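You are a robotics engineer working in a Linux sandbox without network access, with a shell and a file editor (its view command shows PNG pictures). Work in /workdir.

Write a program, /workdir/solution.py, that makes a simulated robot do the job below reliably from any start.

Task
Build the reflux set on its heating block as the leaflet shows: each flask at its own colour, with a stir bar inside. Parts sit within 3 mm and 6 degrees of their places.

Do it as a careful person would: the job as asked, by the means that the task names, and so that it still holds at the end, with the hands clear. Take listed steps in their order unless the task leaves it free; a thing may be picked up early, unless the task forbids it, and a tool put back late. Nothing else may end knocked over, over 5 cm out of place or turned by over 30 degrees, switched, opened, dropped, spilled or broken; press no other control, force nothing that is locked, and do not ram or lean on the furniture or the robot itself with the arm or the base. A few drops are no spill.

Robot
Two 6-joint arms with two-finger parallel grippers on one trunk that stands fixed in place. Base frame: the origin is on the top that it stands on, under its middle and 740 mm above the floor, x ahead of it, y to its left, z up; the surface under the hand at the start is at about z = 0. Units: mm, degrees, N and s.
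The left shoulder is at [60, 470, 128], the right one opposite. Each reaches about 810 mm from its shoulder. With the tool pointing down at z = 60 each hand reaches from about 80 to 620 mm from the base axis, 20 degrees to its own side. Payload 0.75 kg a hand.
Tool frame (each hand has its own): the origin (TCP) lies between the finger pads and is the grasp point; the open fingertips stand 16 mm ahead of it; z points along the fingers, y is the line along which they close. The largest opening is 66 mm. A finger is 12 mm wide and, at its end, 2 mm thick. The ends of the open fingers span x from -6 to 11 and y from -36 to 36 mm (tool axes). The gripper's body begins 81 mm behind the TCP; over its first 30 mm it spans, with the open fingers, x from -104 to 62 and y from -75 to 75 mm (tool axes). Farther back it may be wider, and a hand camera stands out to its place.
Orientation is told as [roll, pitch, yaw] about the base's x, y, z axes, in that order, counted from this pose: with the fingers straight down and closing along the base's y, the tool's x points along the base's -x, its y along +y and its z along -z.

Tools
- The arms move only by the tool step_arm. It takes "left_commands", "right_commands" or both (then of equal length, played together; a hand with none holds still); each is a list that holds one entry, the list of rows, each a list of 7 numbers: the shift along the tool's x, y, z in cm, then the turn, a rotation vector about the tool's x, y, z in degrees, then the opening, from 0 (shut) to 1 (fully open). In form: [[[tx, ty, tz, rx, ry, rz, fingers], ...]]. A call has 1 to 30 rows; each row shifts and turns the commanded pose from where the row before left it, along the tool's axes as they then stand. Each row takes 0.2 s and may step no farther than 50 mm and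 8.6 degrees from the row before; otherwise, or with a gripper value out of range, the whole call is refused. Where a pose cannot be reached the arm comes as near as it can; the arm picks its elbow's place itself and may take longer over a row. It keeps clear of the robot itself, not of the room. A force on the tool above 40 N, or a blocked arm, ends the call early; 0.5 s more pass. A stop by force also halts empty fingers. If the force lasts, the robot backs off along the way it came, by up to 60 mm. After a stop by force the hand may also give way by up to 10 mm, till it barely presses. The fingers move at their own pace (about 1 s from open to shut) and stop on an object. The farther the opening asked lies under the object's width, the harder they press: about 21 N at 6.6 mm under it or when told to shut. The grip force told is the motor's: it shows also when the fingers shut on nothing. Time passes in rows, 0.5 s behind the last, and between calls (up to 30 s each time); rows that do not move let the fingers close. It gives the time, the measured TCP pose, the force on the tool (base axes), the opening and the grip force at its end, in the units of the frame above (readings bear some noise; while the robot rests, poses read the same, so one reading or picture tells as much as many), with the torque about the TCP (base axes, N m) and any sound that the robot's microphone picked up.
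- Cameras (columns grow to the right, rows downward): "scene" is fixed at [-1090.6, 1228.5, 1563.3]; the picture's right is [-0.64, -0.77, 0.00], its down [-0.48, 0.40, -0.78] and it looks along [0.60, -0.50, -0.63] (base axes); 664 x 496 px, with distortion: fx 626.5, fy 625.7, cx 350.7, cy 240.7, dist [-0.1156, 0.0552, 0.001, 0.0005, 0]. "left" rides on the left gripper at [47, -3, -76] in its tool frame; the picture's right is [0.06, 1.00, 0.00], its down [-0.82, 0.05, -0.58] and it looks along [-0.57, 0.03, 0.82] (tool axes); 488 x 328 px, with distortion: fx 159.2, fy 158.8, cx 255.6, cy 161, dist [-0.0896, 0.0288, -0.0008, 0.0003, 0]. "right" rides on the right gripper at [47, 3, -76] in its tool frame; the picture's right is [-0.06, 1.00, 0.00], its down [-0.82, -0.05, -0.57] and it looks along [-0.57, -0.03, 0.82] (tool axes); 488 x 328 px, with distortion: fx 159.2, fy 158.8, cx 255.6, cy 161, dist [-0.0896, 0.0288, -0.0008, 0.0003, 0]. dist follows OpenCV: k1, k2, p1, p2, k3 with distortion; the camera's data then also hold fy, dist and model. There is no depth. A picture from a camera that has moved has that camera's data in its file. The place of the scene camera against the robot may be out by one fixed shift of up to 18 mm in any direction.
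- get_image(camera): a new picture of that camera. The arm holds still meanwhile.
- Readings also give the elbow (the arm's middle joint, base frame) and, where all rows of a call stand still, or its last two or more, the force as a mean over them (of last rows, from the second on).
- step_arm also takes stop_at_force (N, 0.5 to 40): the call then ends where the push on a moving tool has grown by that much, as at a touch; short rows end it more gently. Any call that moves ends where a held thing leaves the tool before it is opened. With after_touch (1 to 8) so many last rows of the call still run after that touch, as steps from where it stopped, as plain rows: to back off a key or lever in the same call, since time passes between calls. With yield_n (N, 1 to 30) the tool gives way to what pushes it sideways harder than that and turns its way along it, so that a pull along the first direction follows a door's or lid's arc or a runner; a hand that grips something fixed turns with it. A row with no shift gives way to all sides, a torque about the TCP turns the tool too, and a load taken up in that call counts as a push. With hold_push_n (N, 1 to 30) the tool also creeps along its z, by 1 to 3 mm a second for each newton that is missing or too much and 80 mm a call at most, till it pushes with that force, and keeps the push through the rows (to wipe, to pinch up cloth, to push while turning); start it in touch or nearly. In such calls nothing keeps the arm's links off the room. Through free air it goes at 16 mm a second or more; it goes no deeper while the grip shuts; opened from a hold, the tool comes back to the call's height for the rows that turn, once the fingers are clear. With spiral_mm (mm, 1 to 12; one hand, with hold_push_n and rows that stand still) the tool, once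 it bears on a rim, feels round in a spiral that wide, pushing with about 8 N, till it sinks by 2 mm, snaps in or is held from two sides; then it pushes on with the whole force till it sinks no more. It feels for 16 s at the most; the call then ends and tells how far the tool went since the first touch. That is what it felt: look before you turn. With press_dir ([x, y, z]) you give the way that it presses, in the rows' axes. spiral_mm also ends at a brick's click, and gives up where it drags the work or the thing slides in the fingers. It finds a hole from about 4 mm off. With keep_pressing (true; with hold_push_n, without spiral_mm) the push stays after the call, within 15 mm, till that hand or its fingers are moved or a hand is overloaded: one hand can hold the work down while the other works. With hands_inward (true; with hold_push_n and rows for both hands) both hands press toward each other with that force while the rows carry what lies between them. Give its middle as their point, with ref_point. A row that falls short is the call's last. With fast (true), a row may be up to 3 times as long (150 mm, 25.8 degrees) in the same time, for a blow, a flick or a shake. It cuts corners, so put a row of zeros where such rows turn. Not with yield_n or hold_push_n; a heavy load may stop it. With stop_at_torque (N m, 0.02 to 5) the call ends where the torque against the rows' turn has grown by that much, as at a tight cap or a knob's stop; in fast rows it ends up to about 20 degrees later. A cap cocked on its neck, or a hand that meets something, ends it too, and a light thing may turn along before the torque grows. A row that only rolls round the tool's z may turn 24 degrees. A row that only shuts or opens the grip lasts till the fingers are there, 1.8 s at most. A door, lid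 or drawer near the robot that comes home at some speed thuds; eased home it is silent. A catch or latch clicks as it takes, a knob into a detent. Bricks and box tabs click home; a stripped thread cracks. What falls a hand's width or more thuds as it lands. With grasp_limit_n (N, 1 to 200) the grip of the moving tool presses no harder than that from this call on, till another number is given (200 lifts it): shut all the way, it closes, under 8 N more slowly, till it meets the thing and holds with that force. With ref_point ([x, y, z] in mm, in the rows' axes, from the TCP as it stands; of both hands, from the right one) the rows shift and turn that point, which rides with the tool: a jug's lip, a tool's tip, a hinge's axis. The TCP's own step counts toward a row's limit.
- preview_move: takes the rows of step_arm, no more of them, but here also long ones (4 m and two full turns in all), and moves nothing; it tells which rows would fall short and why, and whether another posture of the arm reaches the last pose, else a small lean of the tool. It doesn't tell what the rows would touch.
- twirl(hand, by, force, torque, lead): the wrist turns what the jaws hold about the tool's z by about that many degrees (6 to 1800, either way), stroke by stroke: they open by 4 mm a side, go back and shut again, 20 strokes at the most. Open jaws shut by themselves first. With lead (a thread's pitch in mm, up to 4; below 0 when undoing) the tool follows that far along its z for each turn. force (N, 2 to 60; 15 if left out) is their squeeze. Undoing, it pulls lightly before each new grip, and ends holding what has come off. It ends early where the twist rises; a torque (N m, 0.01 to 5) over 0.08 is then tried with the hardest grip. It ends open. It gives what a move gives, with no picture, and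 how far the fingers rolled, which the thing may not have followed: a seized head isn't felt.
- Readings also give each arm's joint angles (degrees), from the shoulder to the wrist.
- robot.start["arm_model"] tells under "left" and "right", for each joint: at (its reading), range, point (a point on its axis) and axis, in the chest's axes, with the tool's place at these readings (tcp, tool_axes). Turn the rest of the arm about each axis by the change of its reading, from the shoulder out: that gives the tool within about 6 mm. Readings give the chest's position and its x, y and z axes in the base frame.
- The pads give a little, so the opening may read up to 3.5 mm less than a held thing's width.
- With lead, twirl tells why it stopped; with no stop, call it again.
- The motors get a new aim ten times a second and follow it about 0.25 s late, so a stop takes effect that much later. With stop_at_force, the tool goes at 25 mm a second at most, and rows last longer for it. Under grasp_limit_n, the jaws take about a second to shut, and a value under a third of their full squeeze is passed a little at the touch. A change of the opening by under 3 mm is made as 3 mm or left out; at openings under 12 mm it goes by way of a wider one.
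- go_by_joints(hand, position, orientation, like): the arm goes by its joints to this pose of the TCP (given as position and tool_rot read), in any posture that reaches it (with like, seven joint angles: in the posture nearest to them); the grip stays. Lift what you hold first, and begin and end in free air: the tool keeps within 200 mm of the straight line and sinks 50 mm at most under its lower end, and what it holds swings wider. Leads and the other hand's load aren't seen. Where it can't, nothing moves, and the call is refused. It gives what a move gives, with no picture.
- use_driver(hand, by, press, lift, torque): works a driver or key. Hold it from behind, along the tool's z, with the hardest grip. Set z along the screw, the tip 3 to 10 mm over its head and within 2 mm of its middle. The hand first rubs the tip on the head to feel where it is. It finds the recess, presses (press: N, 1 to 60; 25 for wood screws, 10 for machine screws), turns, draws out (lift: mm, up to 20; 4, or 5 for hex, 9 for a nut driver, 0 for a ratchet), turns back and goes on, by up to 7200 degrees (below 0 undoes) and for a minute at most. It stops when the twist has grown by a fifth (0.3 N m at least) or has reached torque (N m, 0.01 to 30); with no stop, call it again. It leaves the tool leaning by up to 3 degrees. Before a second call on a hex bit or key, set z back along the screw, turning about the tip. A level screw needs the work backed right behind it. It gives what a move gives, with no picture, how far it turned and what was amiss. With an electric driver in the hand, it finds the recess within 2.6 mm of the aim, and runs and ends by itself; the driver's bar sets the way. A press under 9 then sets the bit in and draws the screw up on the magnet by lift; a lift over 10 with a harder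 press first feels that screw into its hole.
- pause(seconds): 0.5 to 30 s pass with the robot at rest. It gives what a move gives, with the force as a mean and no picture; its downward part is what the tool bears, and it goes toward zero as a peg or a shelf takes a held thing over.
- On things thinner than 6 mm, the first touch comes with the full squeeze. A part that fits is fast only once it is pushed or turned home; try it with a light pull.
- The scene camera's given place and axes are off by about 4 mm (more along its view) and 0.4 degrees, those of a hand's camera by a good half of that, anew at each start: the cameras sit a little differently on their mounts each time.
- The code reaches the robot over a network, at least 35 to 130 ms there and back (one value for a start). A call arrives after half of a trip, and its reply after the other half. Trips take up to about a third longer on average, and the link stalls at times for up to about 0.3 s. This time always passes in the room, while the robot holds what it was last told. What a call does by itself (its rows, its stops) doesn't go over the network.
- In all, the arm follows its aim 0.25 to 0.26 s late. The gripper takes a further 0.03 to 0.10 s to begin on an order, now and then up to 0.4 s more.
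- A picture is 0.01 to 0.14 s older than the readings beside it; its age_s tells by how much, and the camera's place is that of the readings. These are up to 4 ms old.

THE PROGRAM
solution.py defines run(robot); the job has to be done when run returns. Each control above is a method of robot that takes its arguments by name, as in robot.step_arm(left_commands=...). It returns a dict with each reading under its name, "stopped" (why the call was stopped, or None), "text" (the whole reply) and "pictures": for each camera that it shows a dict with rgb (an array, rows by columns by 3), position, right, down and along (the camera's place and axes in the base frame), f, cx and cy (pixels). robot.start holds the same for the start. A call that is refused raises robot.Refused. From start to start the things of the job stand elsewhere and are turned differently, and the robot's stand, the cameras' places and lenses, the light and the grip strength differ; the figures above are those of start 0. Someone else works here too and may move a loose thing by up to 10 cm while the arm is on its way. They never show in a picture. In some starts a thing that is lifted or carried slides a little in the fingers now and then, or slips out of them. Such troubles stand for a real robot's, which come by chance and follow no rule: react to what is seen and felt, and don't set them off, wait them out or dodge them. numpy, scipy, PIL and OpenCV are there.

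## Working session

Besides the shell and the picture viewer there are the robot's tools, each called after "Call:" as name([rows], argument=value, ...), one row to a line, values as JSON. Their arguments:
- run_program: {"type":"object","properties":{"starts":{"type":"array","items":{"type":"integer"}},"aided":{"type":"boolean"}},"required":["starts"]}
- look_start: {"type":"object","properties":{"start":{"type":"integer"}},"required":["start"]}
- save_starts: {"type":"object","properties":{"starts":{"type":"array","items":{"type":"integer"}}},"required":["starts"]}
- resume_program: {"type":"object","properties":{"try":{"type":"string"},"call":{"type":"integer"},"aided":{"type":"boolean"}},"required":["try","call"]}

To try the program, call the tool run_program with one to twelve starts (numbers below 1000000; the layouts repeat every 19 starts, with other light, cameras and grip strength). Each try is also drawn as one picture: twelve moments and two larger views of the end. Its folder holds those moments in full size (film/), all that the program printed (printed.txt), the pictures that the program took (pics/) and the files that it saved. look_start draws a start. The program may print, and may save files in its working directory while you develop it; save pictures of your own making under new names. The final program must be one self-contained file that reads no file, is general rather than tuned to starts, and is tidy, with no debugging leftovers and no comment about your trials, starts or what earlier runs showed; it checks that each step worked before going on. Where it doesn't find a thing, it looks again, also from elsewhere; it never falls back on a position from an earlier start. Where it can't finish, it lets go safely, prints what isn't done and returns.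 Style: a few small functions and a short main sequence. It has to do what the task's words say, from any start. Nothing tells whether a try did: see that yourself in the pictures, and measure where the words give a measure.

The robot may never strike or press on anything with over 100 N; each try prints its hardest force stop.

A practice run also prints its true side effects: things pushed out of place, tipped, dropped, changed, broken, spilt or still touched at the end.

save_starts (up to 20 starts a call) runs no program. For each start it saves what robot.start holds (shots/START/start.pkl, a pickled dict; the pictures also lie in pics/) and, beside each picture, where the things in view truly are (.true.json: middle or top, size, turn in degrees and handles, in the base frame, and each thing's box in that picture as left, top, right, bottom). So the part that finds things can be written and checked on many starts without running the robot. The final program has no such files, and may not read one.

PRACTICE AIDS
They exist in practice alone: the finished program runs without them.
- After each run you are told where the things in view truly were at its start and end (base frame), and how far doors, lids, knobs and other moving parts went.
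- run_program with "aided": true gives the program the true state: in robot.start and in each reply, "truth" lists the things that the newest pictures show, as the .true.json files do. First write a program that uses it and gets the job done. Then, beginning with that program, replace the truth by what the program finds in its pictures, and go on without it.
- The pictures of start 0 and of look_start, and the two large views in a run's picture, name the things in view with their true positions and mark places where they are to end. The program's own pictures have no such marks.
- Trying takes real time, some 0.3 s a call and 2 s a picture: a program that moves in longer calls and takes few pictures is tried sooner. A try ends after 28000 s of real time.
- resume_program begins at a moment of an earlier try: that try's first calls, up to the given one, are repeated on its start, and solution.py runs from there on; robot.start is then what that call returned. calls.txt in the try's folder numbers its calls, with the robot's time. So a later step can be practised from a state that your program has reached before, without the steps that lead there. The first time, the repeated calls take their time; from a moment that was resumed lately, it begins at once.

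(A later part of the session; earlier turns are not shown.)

View /workdir/v/a.png

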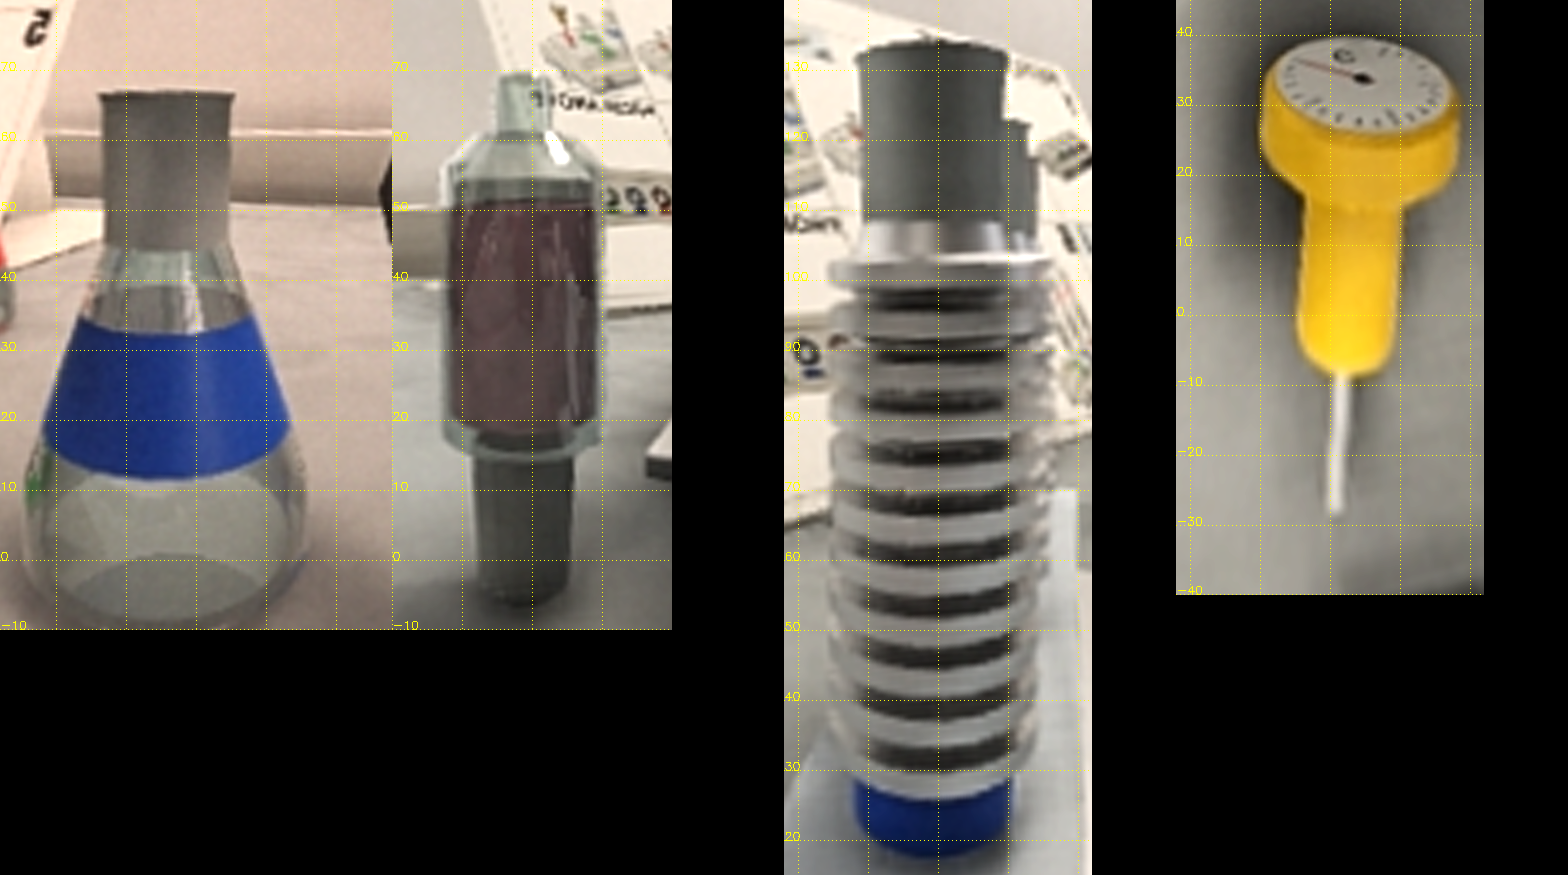

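View /workdir/v/b.png

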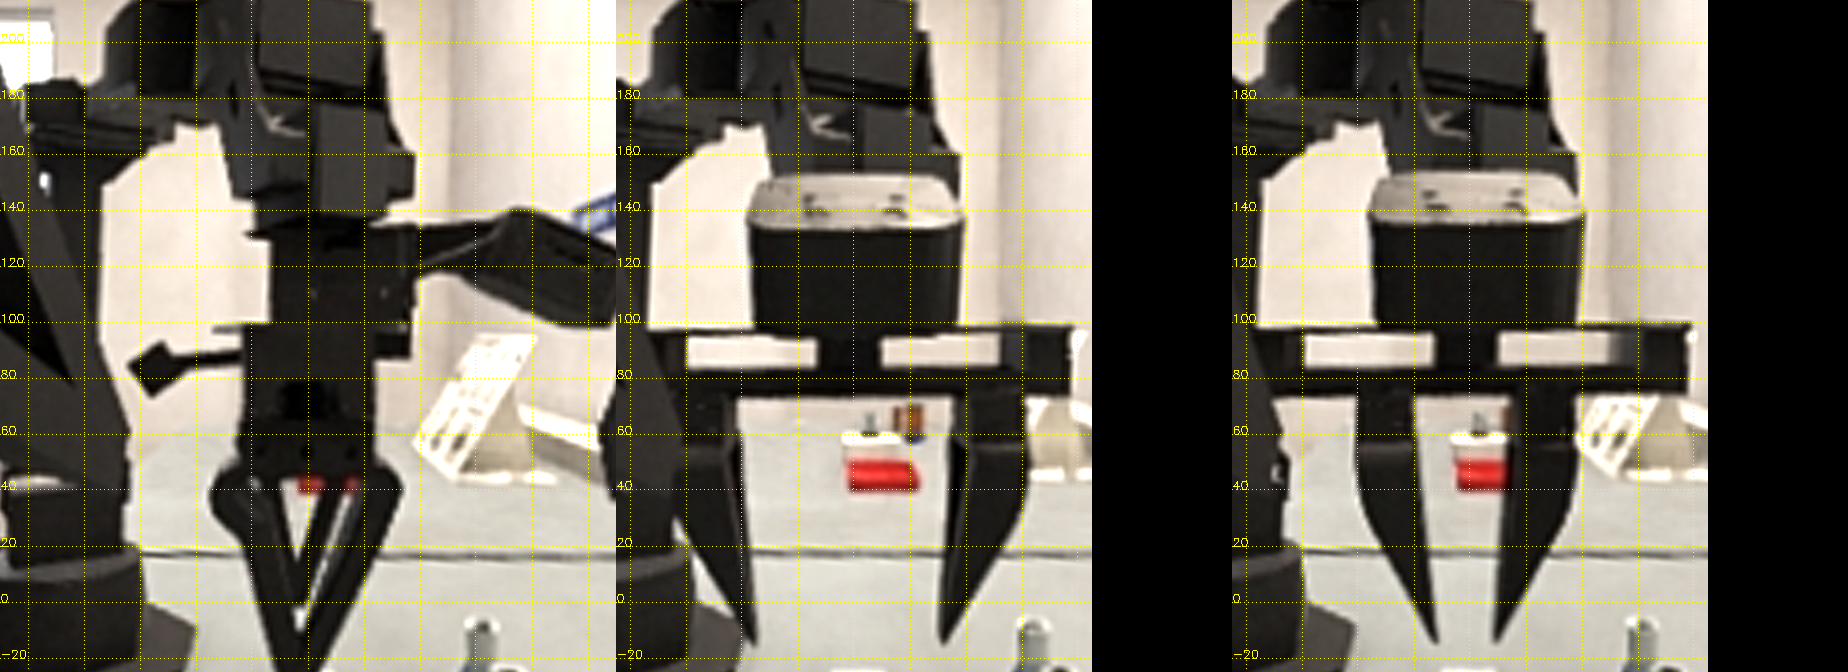

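```bash
cd /workdir; ls; ls dev; cat dev/kin.py; cat dev/expl.py; cat dev/ld.py; cat dev/cam.py
```

```text
dev
geo.py
lay.py
pics
runs
shots
solution.py
start0
v
__pycache__
blk.py
blk2.py
blkall.py
blocks.json
cam.py
close.py
expl.py
fit3.pkl
fitall.pkl
fric.py
kerr.py
kerr2.py
kin.py
ld.py
prof.py
import numpy as np
from scipy.spatial.transform import Rotation as Rot, Slerp
SIDE={'left':1,'right':-1}
DOWN=np.diag([-1.,1,-1])
UPPER,FORE,HAND=305.9,300.,199.6
LO=np.array([-175,-104,2,-175,-105,-175.]);HI=np.array([175,70,178,175,126,175.])
def rot(v): return Rot.from_rotvec(v,degrees=True).as_matrix()
def Rx(a): return rot([a,0,0])
def Ry(a): return rot([0,a,0])
def Rz(a): return rot([0,0,a])
T0=np.array([[0,0,1.],[0,1,0],[-1,0,0]])
def fk(hand,q,full=False):
    s=SIDE[hand];sh=np.array([60,470.*s,127.9])
    A=Rz(-s*q[0]);el=sh+A@Ry(q[1])@[60,0,300.]
    B=A@Ry(q[1]+q[2]-90);w=el+B@[FORE,0,0]
    C=B@Rx(-s*q[3]);R=C@Ry(q[4])@Rx(-s*q[5])@T0
    p=w+HAND*R[:,2]
    if full: return p,R,np.array([sh,sh,el,w,w,w]),np.array([[0,0,-s],A[:,1],A[:,1],-s*B[:,0],C[:,1],-s*R[:,2]])
    return p,R
def ik(hand,p,R,strict=True):
    s=SIDE[hand];d=p-HAND*R[:,2]-[60,470*s,127.9];L=np.linalg.norm(d)
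    if L>UPPER+FORE-3 and strict: return None
    L=min(L,UPPER+FORE-.01)
    az=np.degrees(np.arctan2(d[1],d[0]));e=np.degrees(np.arcsin(d[2]/L))
    up=e+np.degrees(np.arccos((L*L+UPPER**2-FORE**2)/(2*L*UPPER)))
    fo=e-np.degrees(np.arccos((L*L+FORE**2-UPPER**2)/(2*L*FORE)))
    q2=78.69-up;M=(Rz(az)@Ry(-fo)).T@R@T0.T
    a,b,c=Rot.from_matrix(M).as_euler('XYX',degrees=True)
    q=np.array([-s*az,q2,90-q2-fo,-s*a,b,-s*c])
    return q if not strict or np.all((q>LO)&(q<HI)) else None
def read(r,h):
    return np.array(r[h+'_position']),Rot.from_euler('xyz',r[h+'_tool_rot'],degrees=True).as_matrix()@DOWN,np.delete(r[h+'_joint angles'],2)
import pickle
from kin import *
class Arm:
    def __init__(s,robot,h,log):
        s.robot,s.h,s.log=robot,h,log
        s.p,s.R,s.q=read(robot.start,h);s.cp,s.cR=s.p.copy(),s.R.copy();s.g=1
    def path(s,poses,still=0,**kw):
        rows=[]
        for p,R in poses:
            n=int(max(np.linalg.norm(p-s.cp)/kw.get('mm',45),np.degrees(Rot.from_matrix(s.cR.T@R).magnitude())/8))+1
            p0,R0=s.cp,s.cR;w=Rot.from_matrix(R0.T@R).as_rotvec(degrees=True)/n
            for i in range(n):
                rows.append([*(s.cR.T@(p-p0)/n/10),*w,s.g]);s.cR=s.cR@rot(w)
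            s.cp=np.array(p,float)
        kw.pop('mm',0)
        rows+=[[0]*6+[s.g]]*still
        for i in range(0,len(rows),30):
            r=s.robot.step_arm(**{s.h+'_commands':[[[float(x) for x in w] for w in rows[i:i+30]]]},**kw)
            s.r=r;s.p,s.R,s.q=read(r,s.h)
            if r['stopped']: print('STOP',r['stopped']);break
        s.log.append(dict(kind='move',h=s.h,cp=s.cp,cR=s.cR,r={k:v for k,v in r.items() if k not in('pictures','text')}))
        return r
    def joints(s,p,R):
        q0=ik(s.h,s.cp,s.cR);q1=ik(s.h,p,R)
        n=int(np.abs(q1-q0).max()/5)+1
        return s.path([fk(s.h,q0+(q1-q0)*i/n) for i in range(1,n+1)],still=3)
    def pic(s,cam=None):
        r=s.robot.get_image(camera=cam or s.h)
        s.log.append(dict(kind='pic',h=s.h,cam=cam or s.h,q=s.q,p=s.p,R=s.R,cp=s.cp,cR=s.cR,gap=s.r[s.h+'_finger_gap'],truth=r.get('truth')))
        return r['pictures'][cam or s.h]
def orient(az,lean,spin):
    "tool leans by lean toward azimuth az; spin 0 = camera below"
    return Rz(az)@Ry(-lean)@DOWN@Rz(spin)
def orbit(robot,centre,n,seed=0):
    log=[];rng=np.random.default_rng(seed)
    A={h:Arm(robot,h,log) for h in SIDE}
    park={h:(np.array([250,400.*s,230]),orient(-s*20,10,0)) for h,s in SIDE.items()}
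    for h in A: A[h].joints(*park[h])
    A['left'].pic('scene')
    for h,a in A.items():
        P=[]
        while len(P)<n:
            R=orient(rng.uniform(-180,180),rng.uniform(0,70),rng.uniform(-180,180))
            p=centre+[rng.uniform(-130,100),rng.uniform(-90,250)*SIDE[h],0];p[2]=rng.uniform(110,270)
            q=ik(h,p,R)
            if q is None or q[4]<20 or q[4]>120 or abs(q[3])>110 or abs(q[5])>165: continue
            cam=p+R@[47,0,-76];look=R@[-.57,0,.82];d=centre-cam
            if look@d/np.linalg.norm(d)<.7 or (R.T@d)[0]/(R.T@d)[2]<-.35: continue
            B=p+np.array([[x,y,z] for x in(-104,62) for y in(-75,75) for z in(-81,-130)])@R.T
            if B[:,2].min()<130 or B[:,0].max()>centre[0]+200 or B[:,0].min()<70 or (p-200*R[:,2])[0]<100: continue
            if p[1]<centre[1]-90 and min(p[2],B[:,2].min()+10)<175: continue
            P.append((q,p,R))
        cur=a.q
        while P:
            i=np.argmin([np.linalg.norm(x[0]-cur) for x in P]);cur,p,R=P.pop(i)
            q0=ik(h,a.cp,a.cR)
            if min(fk(h,q0+(cur-q0)*t)[0][2] for t in np.linspace(0,1,9))<105: continue
            a.joints(p,R);a.pic()
        a.path([(a.cp+[0,0,max(0,180-a.cp[2])],a.cR)])
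        a.joints(*park[h])
    pickle.dump(log,open('log.pkl','wb'))
    return A

def which(robot):
    import json
    y=robot.start['left_position']
    T={t['name']:t['centre'] for t in robot.start['truth']}
    for s in range(19):
        for c in ['scene']:
            for t in json.load(open(f'/workdir/shots/{s}/pics/000_{c}.true.json'))['things']:
                if t['name']=='condenser stand' and np.linalg.norm(np.array(t['centre'])-T[t['name']])<2.5: return s,np.array(json.load(open('/workdir/dev/blocks.json'))[str(s)])
import pickle,glob,json,cv2,numpy as np,os,sys
sys.path.insert(0,'/workdir/dev')
from kin import *
def load(run,start='*'):
    run=glob.glob(f'/workdir/runs/{run:03d}_start{start}')[0]
    log=pickle.load(open(run+'/log.pkl','rb'))
    files=sorted(f for f in glob.glob(run+'/pics/*.png') if not os.path.basename(f).startswith('000'))
    pics=[x for x in log if x['kind']=='pic']
    assert len(files)==len(pics),(len(files),len(pics))
    for f,x in zip(files,pics): x['file']=f;x['j']=json.load(open(f[:-3]+'json'))
    return log,pics
def sheet(ims,cols,out,scale=1):
    ims=[cv2.resize(i,None,fx=scale,fy=scale,interpolation=cv2.INTER_CUBIC if scale>1 else cv2.INTER_AREA) for i in ims]
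    h=max(i.shape[0] for i in ims);w=max(i.shape[1] for i in ims)
    ims=[cv2.copyMakeBorder(i,0,h-i.shape[0],0,w-i.shape[1],0) for i in ims]
    while len(ims)%cols: ims.append(ims[0]*0)
    cv2.imwrite(out,np.vstack([np.hstack(ims[i:i+cols]) for i in range(0,len(ims),cols)]))
import numpy as np, cv2
from kin import *
from scipy.optimize import least_squares
from scipy.ndimage import map_coordinates
def camRt(j):
    R=np.array([j['right'],j['down'],j['along']],float).T
    u,_,v=np.linalg.svd(R)
    return u@v,np.array(j['position'],float)
def proj(j,R,t,P):
    p=(np.asarray(P,float)-t)@R
    z=np.maximum(p[...,2],1e-3)
    x=p[...,0]/z;y=p[...,1]/z
    k1,k2,p1,p2,k3=j['dist'];r2=x*x+y*y
    d=1+k1*r2+k2*r2*r2+k3*r2**3
    return np.stack([j['cx']+j['f']*(x*d+2*p1*x*y+p2*(r2+2*x*x)),j['cy']+j['fy']*(y*d+p1*(r2+2*y*y)+2*p2*x*y)],-1)
def ray(j,R,uv):
    K=np.array([[j['f'],0,j['cx']],[0,j['fy'],j['cy']],[0,0,1]])
    x=cv2.undistortPointsIter(np.asarray(uv,float).reshape(-1,1,2),K,np.array(j['dist'],float),None,None,(3,30,1e-6))[:,0]
    d=np.c_[x,np.ones(len(x))]@R.T
    return d/np.linalg.norm(d,axis=1)[:,None]
def rect(im,j,R,t,z,x0,x1,y0,y1,s):
    X,Y=np.meshgrid(np.arange(x1,x0,-1/s),np.arange(y1,y0,-1/s),indexing='ij')
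    u=proj(j,R,t,np.stack([X,Y,X*0+z],-1)).astype(np.float32)
    return cv2.remap(im,u[...,0],u[...,1],cv2.INTER_CUBIC)
```

```bash
cd /workdir; cat dev/blk.py; cat dev/kerr2.py; cat dev/prof.py; cat lay.py
```

```text
from ld import *
from cam import *
D0=dict(h=55,pitch=70,rw=22.2,x0=-38,x1=38,y0=-105,y1=110,lw=16,lx=-26,lf=-38.5,lz=41,ye=-137,h2=52,hb=32,bx0=-56,bx1=54,by0=-140,by1=130,hy=-120,hx=0,hr=2.8)
def seg(a,b,n,tag):
    a,b=np.array(a,float),np.array(b,float);t=(np.arange(n)+1)/(n+1)
    return [(a+(b-a)*x,(b-a)/np.linalg.norm(b-a),tag) for x in t]
def circ(c,r,n,tag):
    return [(np.array(c)+[r*np.cos(a),r*np.sin(a),0],np.array([-np.sin(a),np.cos(a),0]),tag) for a in np.arange(n)*2*np.pi/n]
def model(D):
    globals().update(D);E=[]
    for k in(1,0,-1):
        y=k*pitch
        E+=circ([0,y,h],rw,32,'well')
        E+=seg([lx,y-lw,h],[lx,y+lw,h],10,'lab')+seg([lx,y-lw,h],[lf,y-lw,h],4,'lab')+seg([lx,y+lw,h],[lf,y+lw,h],4,'lab')
        E+=seg([lf,y-lw,h],[lf,y+lw,h],10,'labtop')+seg([lf,y-lw,lz],[lf,y+lw,lz],10,'labf')+seg([lf,y-lw,h],[lf,y-lw,lz],4,'labf')+seg([lf,y+lw,h],[lf,y+lw,lz],4,'labf')
    E+=seg([x1,y0,h],[x1,y1,h],40,'top')+seg([x0,y1,h],[x1,y1,h],16,'top')
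    for a,b in[(y0,-pitch-lw),(-pitch+lw,-lw),(lw,pitch-lw),(pitch+lw,y1)]: E+=seg([x0,a,h],[x0,b,h],6,'top')
    E+=seg([x0,y0,h],[x1,y0,h],12,'step')
    E+=seg([x0,ye,h2],[x1,ye,h2],16,'top2')+seg([x0,ye,h2],[x0,y0,h2],6,'top2')+seg([x1,ye,h2],[x1,y0,h2],6,'top2')
    C=[[bx0,by0,hb],[bx0,by1,hb],[bx1,by1,hb],[bx1,by0,hb]]
    for i in range(4): E+=seg(C[i],C[(i+1)%4],[40,16][i%2],'base')
    return np.array([e[0] for e in E]),np.array([e[1] for e in E]),np.array([e[2] for e in E])
def hidden(P,eye,lo,hi):
    d=eye-P;a=(np.array(lo)-P)/d;b=(np.array(hi)-P)/d
    t0=np.minimum(a,b).max(1);t1=np.maximum(a,b).min(1)
    return (t0<t1)&(t1>0)
def feat(im):
    f=cv2.GaussianBlur(im.astype(np.float32),(0,0),.7)
    return f
def search(f,mask,u,n,w):
    s=np.arange(-w-1,w+1.01,.5)
    X=(u[:,None]+n[:,None]*s[None,:,None]).astype(np.float32)
    v=np.stack([map_coordinates(f[...,c],[X[...,1],X[...,0]],order=1) for c in range(3)],-1)
    m=cv2.remap(mask,X[...,0],X[...,1],cv2.INTER_NEAREST,borderValue=1).any(1)
    g=np.linalg.norm(v[:,2:]-v[:,:-2],axis=2);s=s[1:-1]
    pk=np.zeros_like(g);pk[:,1:-1]=g[:,1:-1]*((g[:,1:-1]>=g[:,:-2])&(g[:,1:-1]>=g[:,2:]))
    i=np.clip((np.sqrt(pk)*np.exp(-.5*(s/w)**2)).argmax(1),1,len(s)-2);k=np.arange(len(u))
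    a,b,c=g[k,i-1],g[k,i],g[k,i+1]
    off=s[i]+.25*(a-c)/np.minimum(a-2*b+c,-1e-6)
    return off,np.where(m|(pk[k,i]<8),0,np.minimum(b/40,1))
def match(x,D,R,t,w):
    P,T,tag=model(D)
    u=proj(x['j'],R,t,P);d=proj(x['j'],R,t,P+T*.1)-u;n=d[:,::-1]*[1,-1];n/=np.linalg.norm(n,axis=1)[:,None]+1e-9
    ok=~hidden(P,t,[x0+1,y0+1,0],[x1-1,y1-1,h-1])&~hidden(P,t,[x0+1,ye+1,0],[x1-1,y1-1,h2-1])&(((P-t)@R)[:,2]>20)
    front=(lf-t[0])/np.linalg.norm(P-t,axis=1)
    ok&=~((tag=='labf')&(front<.3))&~((tag=='labtop')&(front>0))
    ok&=(np.abs(u).max(1)<2000)
    u[~ok]=0
    off,wt=search(x['f'],x['mask'],u,n,w)
    return u+n*off[:,None],n,wt*ok
def apply(R,t,v): return rot(v[:3])@R,t+v[3:6]
def fitpose(x,D,R,t,ws=(6,4,3,2,2)):
    P,T,tag=model(D)
    for w in ws:
        m,n,wt=match(x,D,R,t,w);k=wt>0
        if k.sum()<10: break
        o=least_squares(lambda v:np.r_[wt[k]*((proj(x['j'],*apply(R,t,v),P[k])-m[k])*n[k]).sum(1),v*.02],np.zeros(6),loss='cauchy',f_scale=w/6)
        R,t=apply(R,t,o.x)
    x['m'],x['n'],x['wt']=match(x,D,R,t,2);r=((proj(x['j'],R,t,P)-x['m'])*x['n']).sum(1)
    x['good']=int(((np.abs(r)<.6)&(x['wt']>0)).sum());x['tot']=int((x['wt']>0).sum())
    return R,t
def coarse(x,D,R,t):
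    globals().update(D)
    f=x['f'];ch=f/(f.sum(2,keepdims=True)+30)
    S=[np.clip(ch[...,c]-np.delete(ch,c,2).max(2),0,.1) for c in(2,0,1)]
    S=[cv2.GaussianBlur(s,(0,0),1.5)-cv2.GaussianBlur(s,(0,0),8) for s in S]
    G=np.array([[a,b,h] for a in(-35,-32,-29) for b in(-13,-6,0,6,13)],float)
    best=(-1,)
    for rz in np.arange(-6,6.1,1.5):
      for dz in(-10,0,10):
        R2,t2=Rz(rz)@R,Rz(rz)@t+[0,0,dz]
        sh=np.array([[a,b,0] for a in range(-36,37,3) for b in range(-36,37,3)])
        sc=0
        for k,s in zip((1,0,-1),S):
            u=proj(x['j'],R2,t2,G[None]+[0,k*pitch,0]-sh[:,None]).astype(np.float32)
            sc=sc+cv2.remap(s,u[...,0],u[...,1],cv2.INTER_LINEAR).mean(1)
        i=sc.argmax()
        if sc[i]>best[0]: best=(sc[i],R2,t2+sh[i])
    return best[1:]
def prep(x):
    x['im']=cv2.imread(x['file']);x['f']=feat(x['im'])
    x['mask']=cv2.dilate(cv2.morphologyEx((x['f'].max(2)<52).astype(np.uint8),cv2.MORPH_OPEN,np.ones((5,5))),np.ones((3,3)))
def draw(x,D,R,t,sc=2):
    P,T,tag=model(D);u=proj(x['j'],R,t,P);o=cv2.resize(x['im'],None,fx=sc,fy=sc,interpolation=cv2.INTER_CUBIC)
    for a,w in zip(u,x['wt']):
        if abs(a).max()<2000: cv2.circle(o,tuple(((a+.5)*sc*8-4).astype(int)),6,(0,255,0) if w>0 else (0,0,255),-1,cv2.LINE_AA,3)
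    return o[::-1,::-1]
def bundle(pics,D,keys):
    # alternate: dims by Schur complement
    P0=model(D)[0];dP=[]
    for k in keys: dP.append(model({**D,k:D[k]+1})[0]-P0)
    H=np.eye(len(keys))*1e-3;g=np.zeros(len(keys))
    for x in pics:
        R,t=x['pose'];k=x['wt']>0
        f=lambda P,v:((proj(x['j'],*apply(R,t,v),P[k])-x['m'][k])*x['n'][k]).sum(1)
        r=f(P0,np.zeros(6));W=x['wt'][k]/np.sqrt(1+(r/.5)**2)
        A=np.array([(f(P0,e*.01)-r)/.01 for e in np.eye(6)]).T*W[:,None]
        B=np.array([(f(P0+d*.01,np.zeros(6))-r)/.01 for d in dP]).T*W[:,None]
        Q=np.linalg.qr(A)[0];B=B-Q@(Q.T@B)
        H+=B.T@B;g+=B.T@(r*W)
    d=-np.linalg.solve(H,g)
    return {**D,**{k:round(D[k]+v,2) for k,v in zip(keys,d)}}
if __name__=='__main__':
    log,pics=load(3);D=D0
    for x in pics:
        prep(x);R,t=camRt(x['j']);t=t-[208,67,0]
        x['pose']=fitpose(x,D,*coarse(x,D,R,t))
    print([(x['good'],x['tot']) for x in pics])
    keys=[k for k in D if k not in('h','pitch','hy','hx','hr')]
    for it in range(10):
        D=bundle([x for x in pics if x['good']>60],D,keys)
        for x in pics: x['pose']=fitpose(x,D,*x['pose'],ws=(4,2) if it<5 else (2,))
    print({k:float(v) for k,v in D.items()});print([(x['good'],x['tot']) for x in pics])
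    sheet([draw(x,D,*x['pose']) for x in pics[1::19]],2,'../v/a.png',.8)
    pickle.dump((D,[{k:v for k,v in x.items() if k not in('im','f','mask')} for x in pics]),open('fit3.pkl','wb'))
from blk import *
np.set_printoptions(precision=2,suppress=True,linewidth=170)
D,pics=pickle.load(open('fitall.pkl','rb'));P=model(D)[0]
def grav(h,q):
    p,R,pts,ax=fk(h,q,True)
    m=[(1,0.8,(pts[1]+pts[2])/2),(2,.35,pts[2]*.65+pts[3]*.35),(3,.45,pts[2]*.2+pts[3]*.8),(4,.12,pts[4]+R[:,2]*40),(5,.7,p+R@[-10,0,-95])]
    return np.array([sum(np.cross(c-pts[j],[0,0,-9.81*w])@ax[j] for i,w,c in m if i>=j)/1000 for j in range(6)])
for x in pics:
    R,t=x['pose'];k=x['wt']>0
    f=lambda v:((proj(x['j'],*apply(R,t,v),P[k])-x['m'][k])*x['n'][k]).sum(1)
    r=f(np.zeros(6));W=x['wt'][k]/np.sqrt(1+(r/.5)**2)
    A=np.array([(f(e*.01)-r)/.01 for e in np.eye(6)]).T*W[:,None]
    C=np.linalg.inv(A.T@A/k.sum())*.1**2+np.diag([.02]*3+[.1]*3)**2
    x['L']=np.linalg.cholesky(np.linalg.inv(C)).T
    if x['cam']!='scene': x['g']=grav(x['h'],x['q'])
for s in(1,3,9,12):
  for h in SIDE:
    X=[x for x in pics if x['cam']==h and x['s']==s]
    print('==',s,h,len(X))
    def res(v,use,out=False):
        v=v*use;r=[]
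        for x in X:
            q=x['q']+v[10:16]+v[16:22]*x['g']+v[22:28]*np.tanh(x['g']/.05)
            p0,R0=fk(h,x['q']);p,R=fk(h,q);Rc,tc=camRt(x['j'])
            Rc=R@rot(v[4:7])@R0.T@Rc;tc=p+R@(R0.T@(tc-p0)+v[7:10])
            Rc=Rz(-v[3])@Rc;tc=Rz(-v[3])@(tc-[x['B'][0]+v[0],x['B'][1]+v[1],62+v[2]])/(1+v[28]/100)+[0,0,62]
            e=np.r_[Rot.from_matrix(Rc@x['pose'][0].T).as_rotvec(degrees=True),tc-x['pose'][1]]
            r.append(e if out else x['L']@e)
        r=np.array(r)
        return r if out else np.r_[r.ravel(),v/np.r_[30,30,10,3,.3,.3,.3,3,3,3,[3]*6,[1]*6,[1]*6,3]]
    for name,idx in[('offs',[*range(16),28]),('+grav',[*range(22),28]),('+back',range(29))]:
        use=np.zeros(29);use[list(idx)]=1
        o=least_squares(res,np.zeros(29),args=(use,),loss='soft_l1');r=res(o.x,use,True)
        v=o.x*use
        print(name,'cost %.0f'%o.cost,'mad',np.median(np.abs(r),0)*1.48,'blk',v[:4],v[28:],'mount',v[4:10],'\n       off',v[10:16],'g',v[17:22],'b',v[23:28])
from ld import *
from cam import *
CAL={'left':([-0.26,0.54,-0.27,2.59,-1.02,0.08],[-0.03,-0.16,0.01],[0.74,-0.74,0.25]),'right':([0.19,0.41,-0.41,-2.08,1.95,1.57],[-0.16,-0.01,0.02],[-0.07,-1.01,-1.67])}
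def truecam(x):
    h=x['cam'];o,w,m=CAL[h];p0,R0=fk(h,x['q']);p,R=fk(h,x['q']+o);Rc,tc=camRt(x['j'])
    return R@rot(w)@R0.T@Rc,p+R@(R0.T@(tc-p0)+m)
def plane(x,c,ax,r,z0,z1,s=7,up=None,step=10):
    R,t=truecam(x);c=np.array(c,float);ax=np.array(ax,float);e=np.cross(ax,c-t) if up is None else np.array(up);e/=np.linalg.norm(e)
    Z,A=np.meshgrid(np.arange(z1,z0,-1/s),np.arange(-r,r,1/s),indexing='ij')
    u=proj(x['j'],R,t,c+Z[...,None]*ax+A[...,None]*e).astype(np.float32)
    o=cv2.remap(cv2.imread(x['file']),u[...,0],u[...,1],cv2.INTER_CUBIC)
    o=np.clip(o*(150/o.mean())**.7,0,255).astype(np.uint8)
    for z in range(int(np.ceil(z0/step)*step),z1,step):
        y=min(int((z1-z)*s),len(o)-1);o[y,::4]=(0,255,255);cv2.putText(o,str(z),(0,y),0,.4,(0,255,255))
    for a in range(-(r//step)*step,r,step): o[::4,int((a+r)*s)]=(0,255,255)
    return o
if __name__=='__main__':
    log,pics=load(7);Z=[0,0,1]
    a=np.radians(-85-90);ax=np.array([np.cos(a)*.974,np.sin(a)*.974,.225])
    sheet([plane(pics[10],[375,370,0],Z,28,-10,80),plane(pics[16],[352,-327,0],Z,20,-10,80),plane(pics[22],[362,-244,0],Z,22,15,140),plane(pics[26],[198,-103,9],ax,22,-40,45)],4,'../v/a.png')
    x=pics[1];import expl
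    ims=[]
    for i,up in[(2,[-1,0,0]),(0,[0,1,0]),(3,[0,1,0])]:
        x=pics[i];k=[j for j,y in enumerate(log) if y is x][0]
        p,R,q=read(log[k-1]['r'],'left');p,R=fk('left',q+CAL['left'][0])
        ims.append(plane(x,p,-R[:,2],110 if i==2 else 85,-25,215,2.8,up=R@up,step=20))
    sheet(ims,3,'../v/b.png')
import json,glob
def things(s):
    out={}
    for c in ['scene','left','right']:
        for t in json.load(open(f'shots/{s}/pics/000_{c}.true.json'))['things']:
            out[(t['name'],tuple(t.get('centre',t.get('top',[0]))))]=t
    return list(out.values())
if __name__=='__main__':
  for s in range(19):
    print('---',s)
    d={}
    for t in things(s):
        d.setdefault(t['name'],[]).append(t)
    for n in sorted(d):
        print('  %-20s'%n[:20],[int(x) for x in d[n][0]['size']],' '.join('(%d,%d,%d y%d t%d)'%(*t['centre'],t['yaw'],t['tilt']) for t in d[n]))
```

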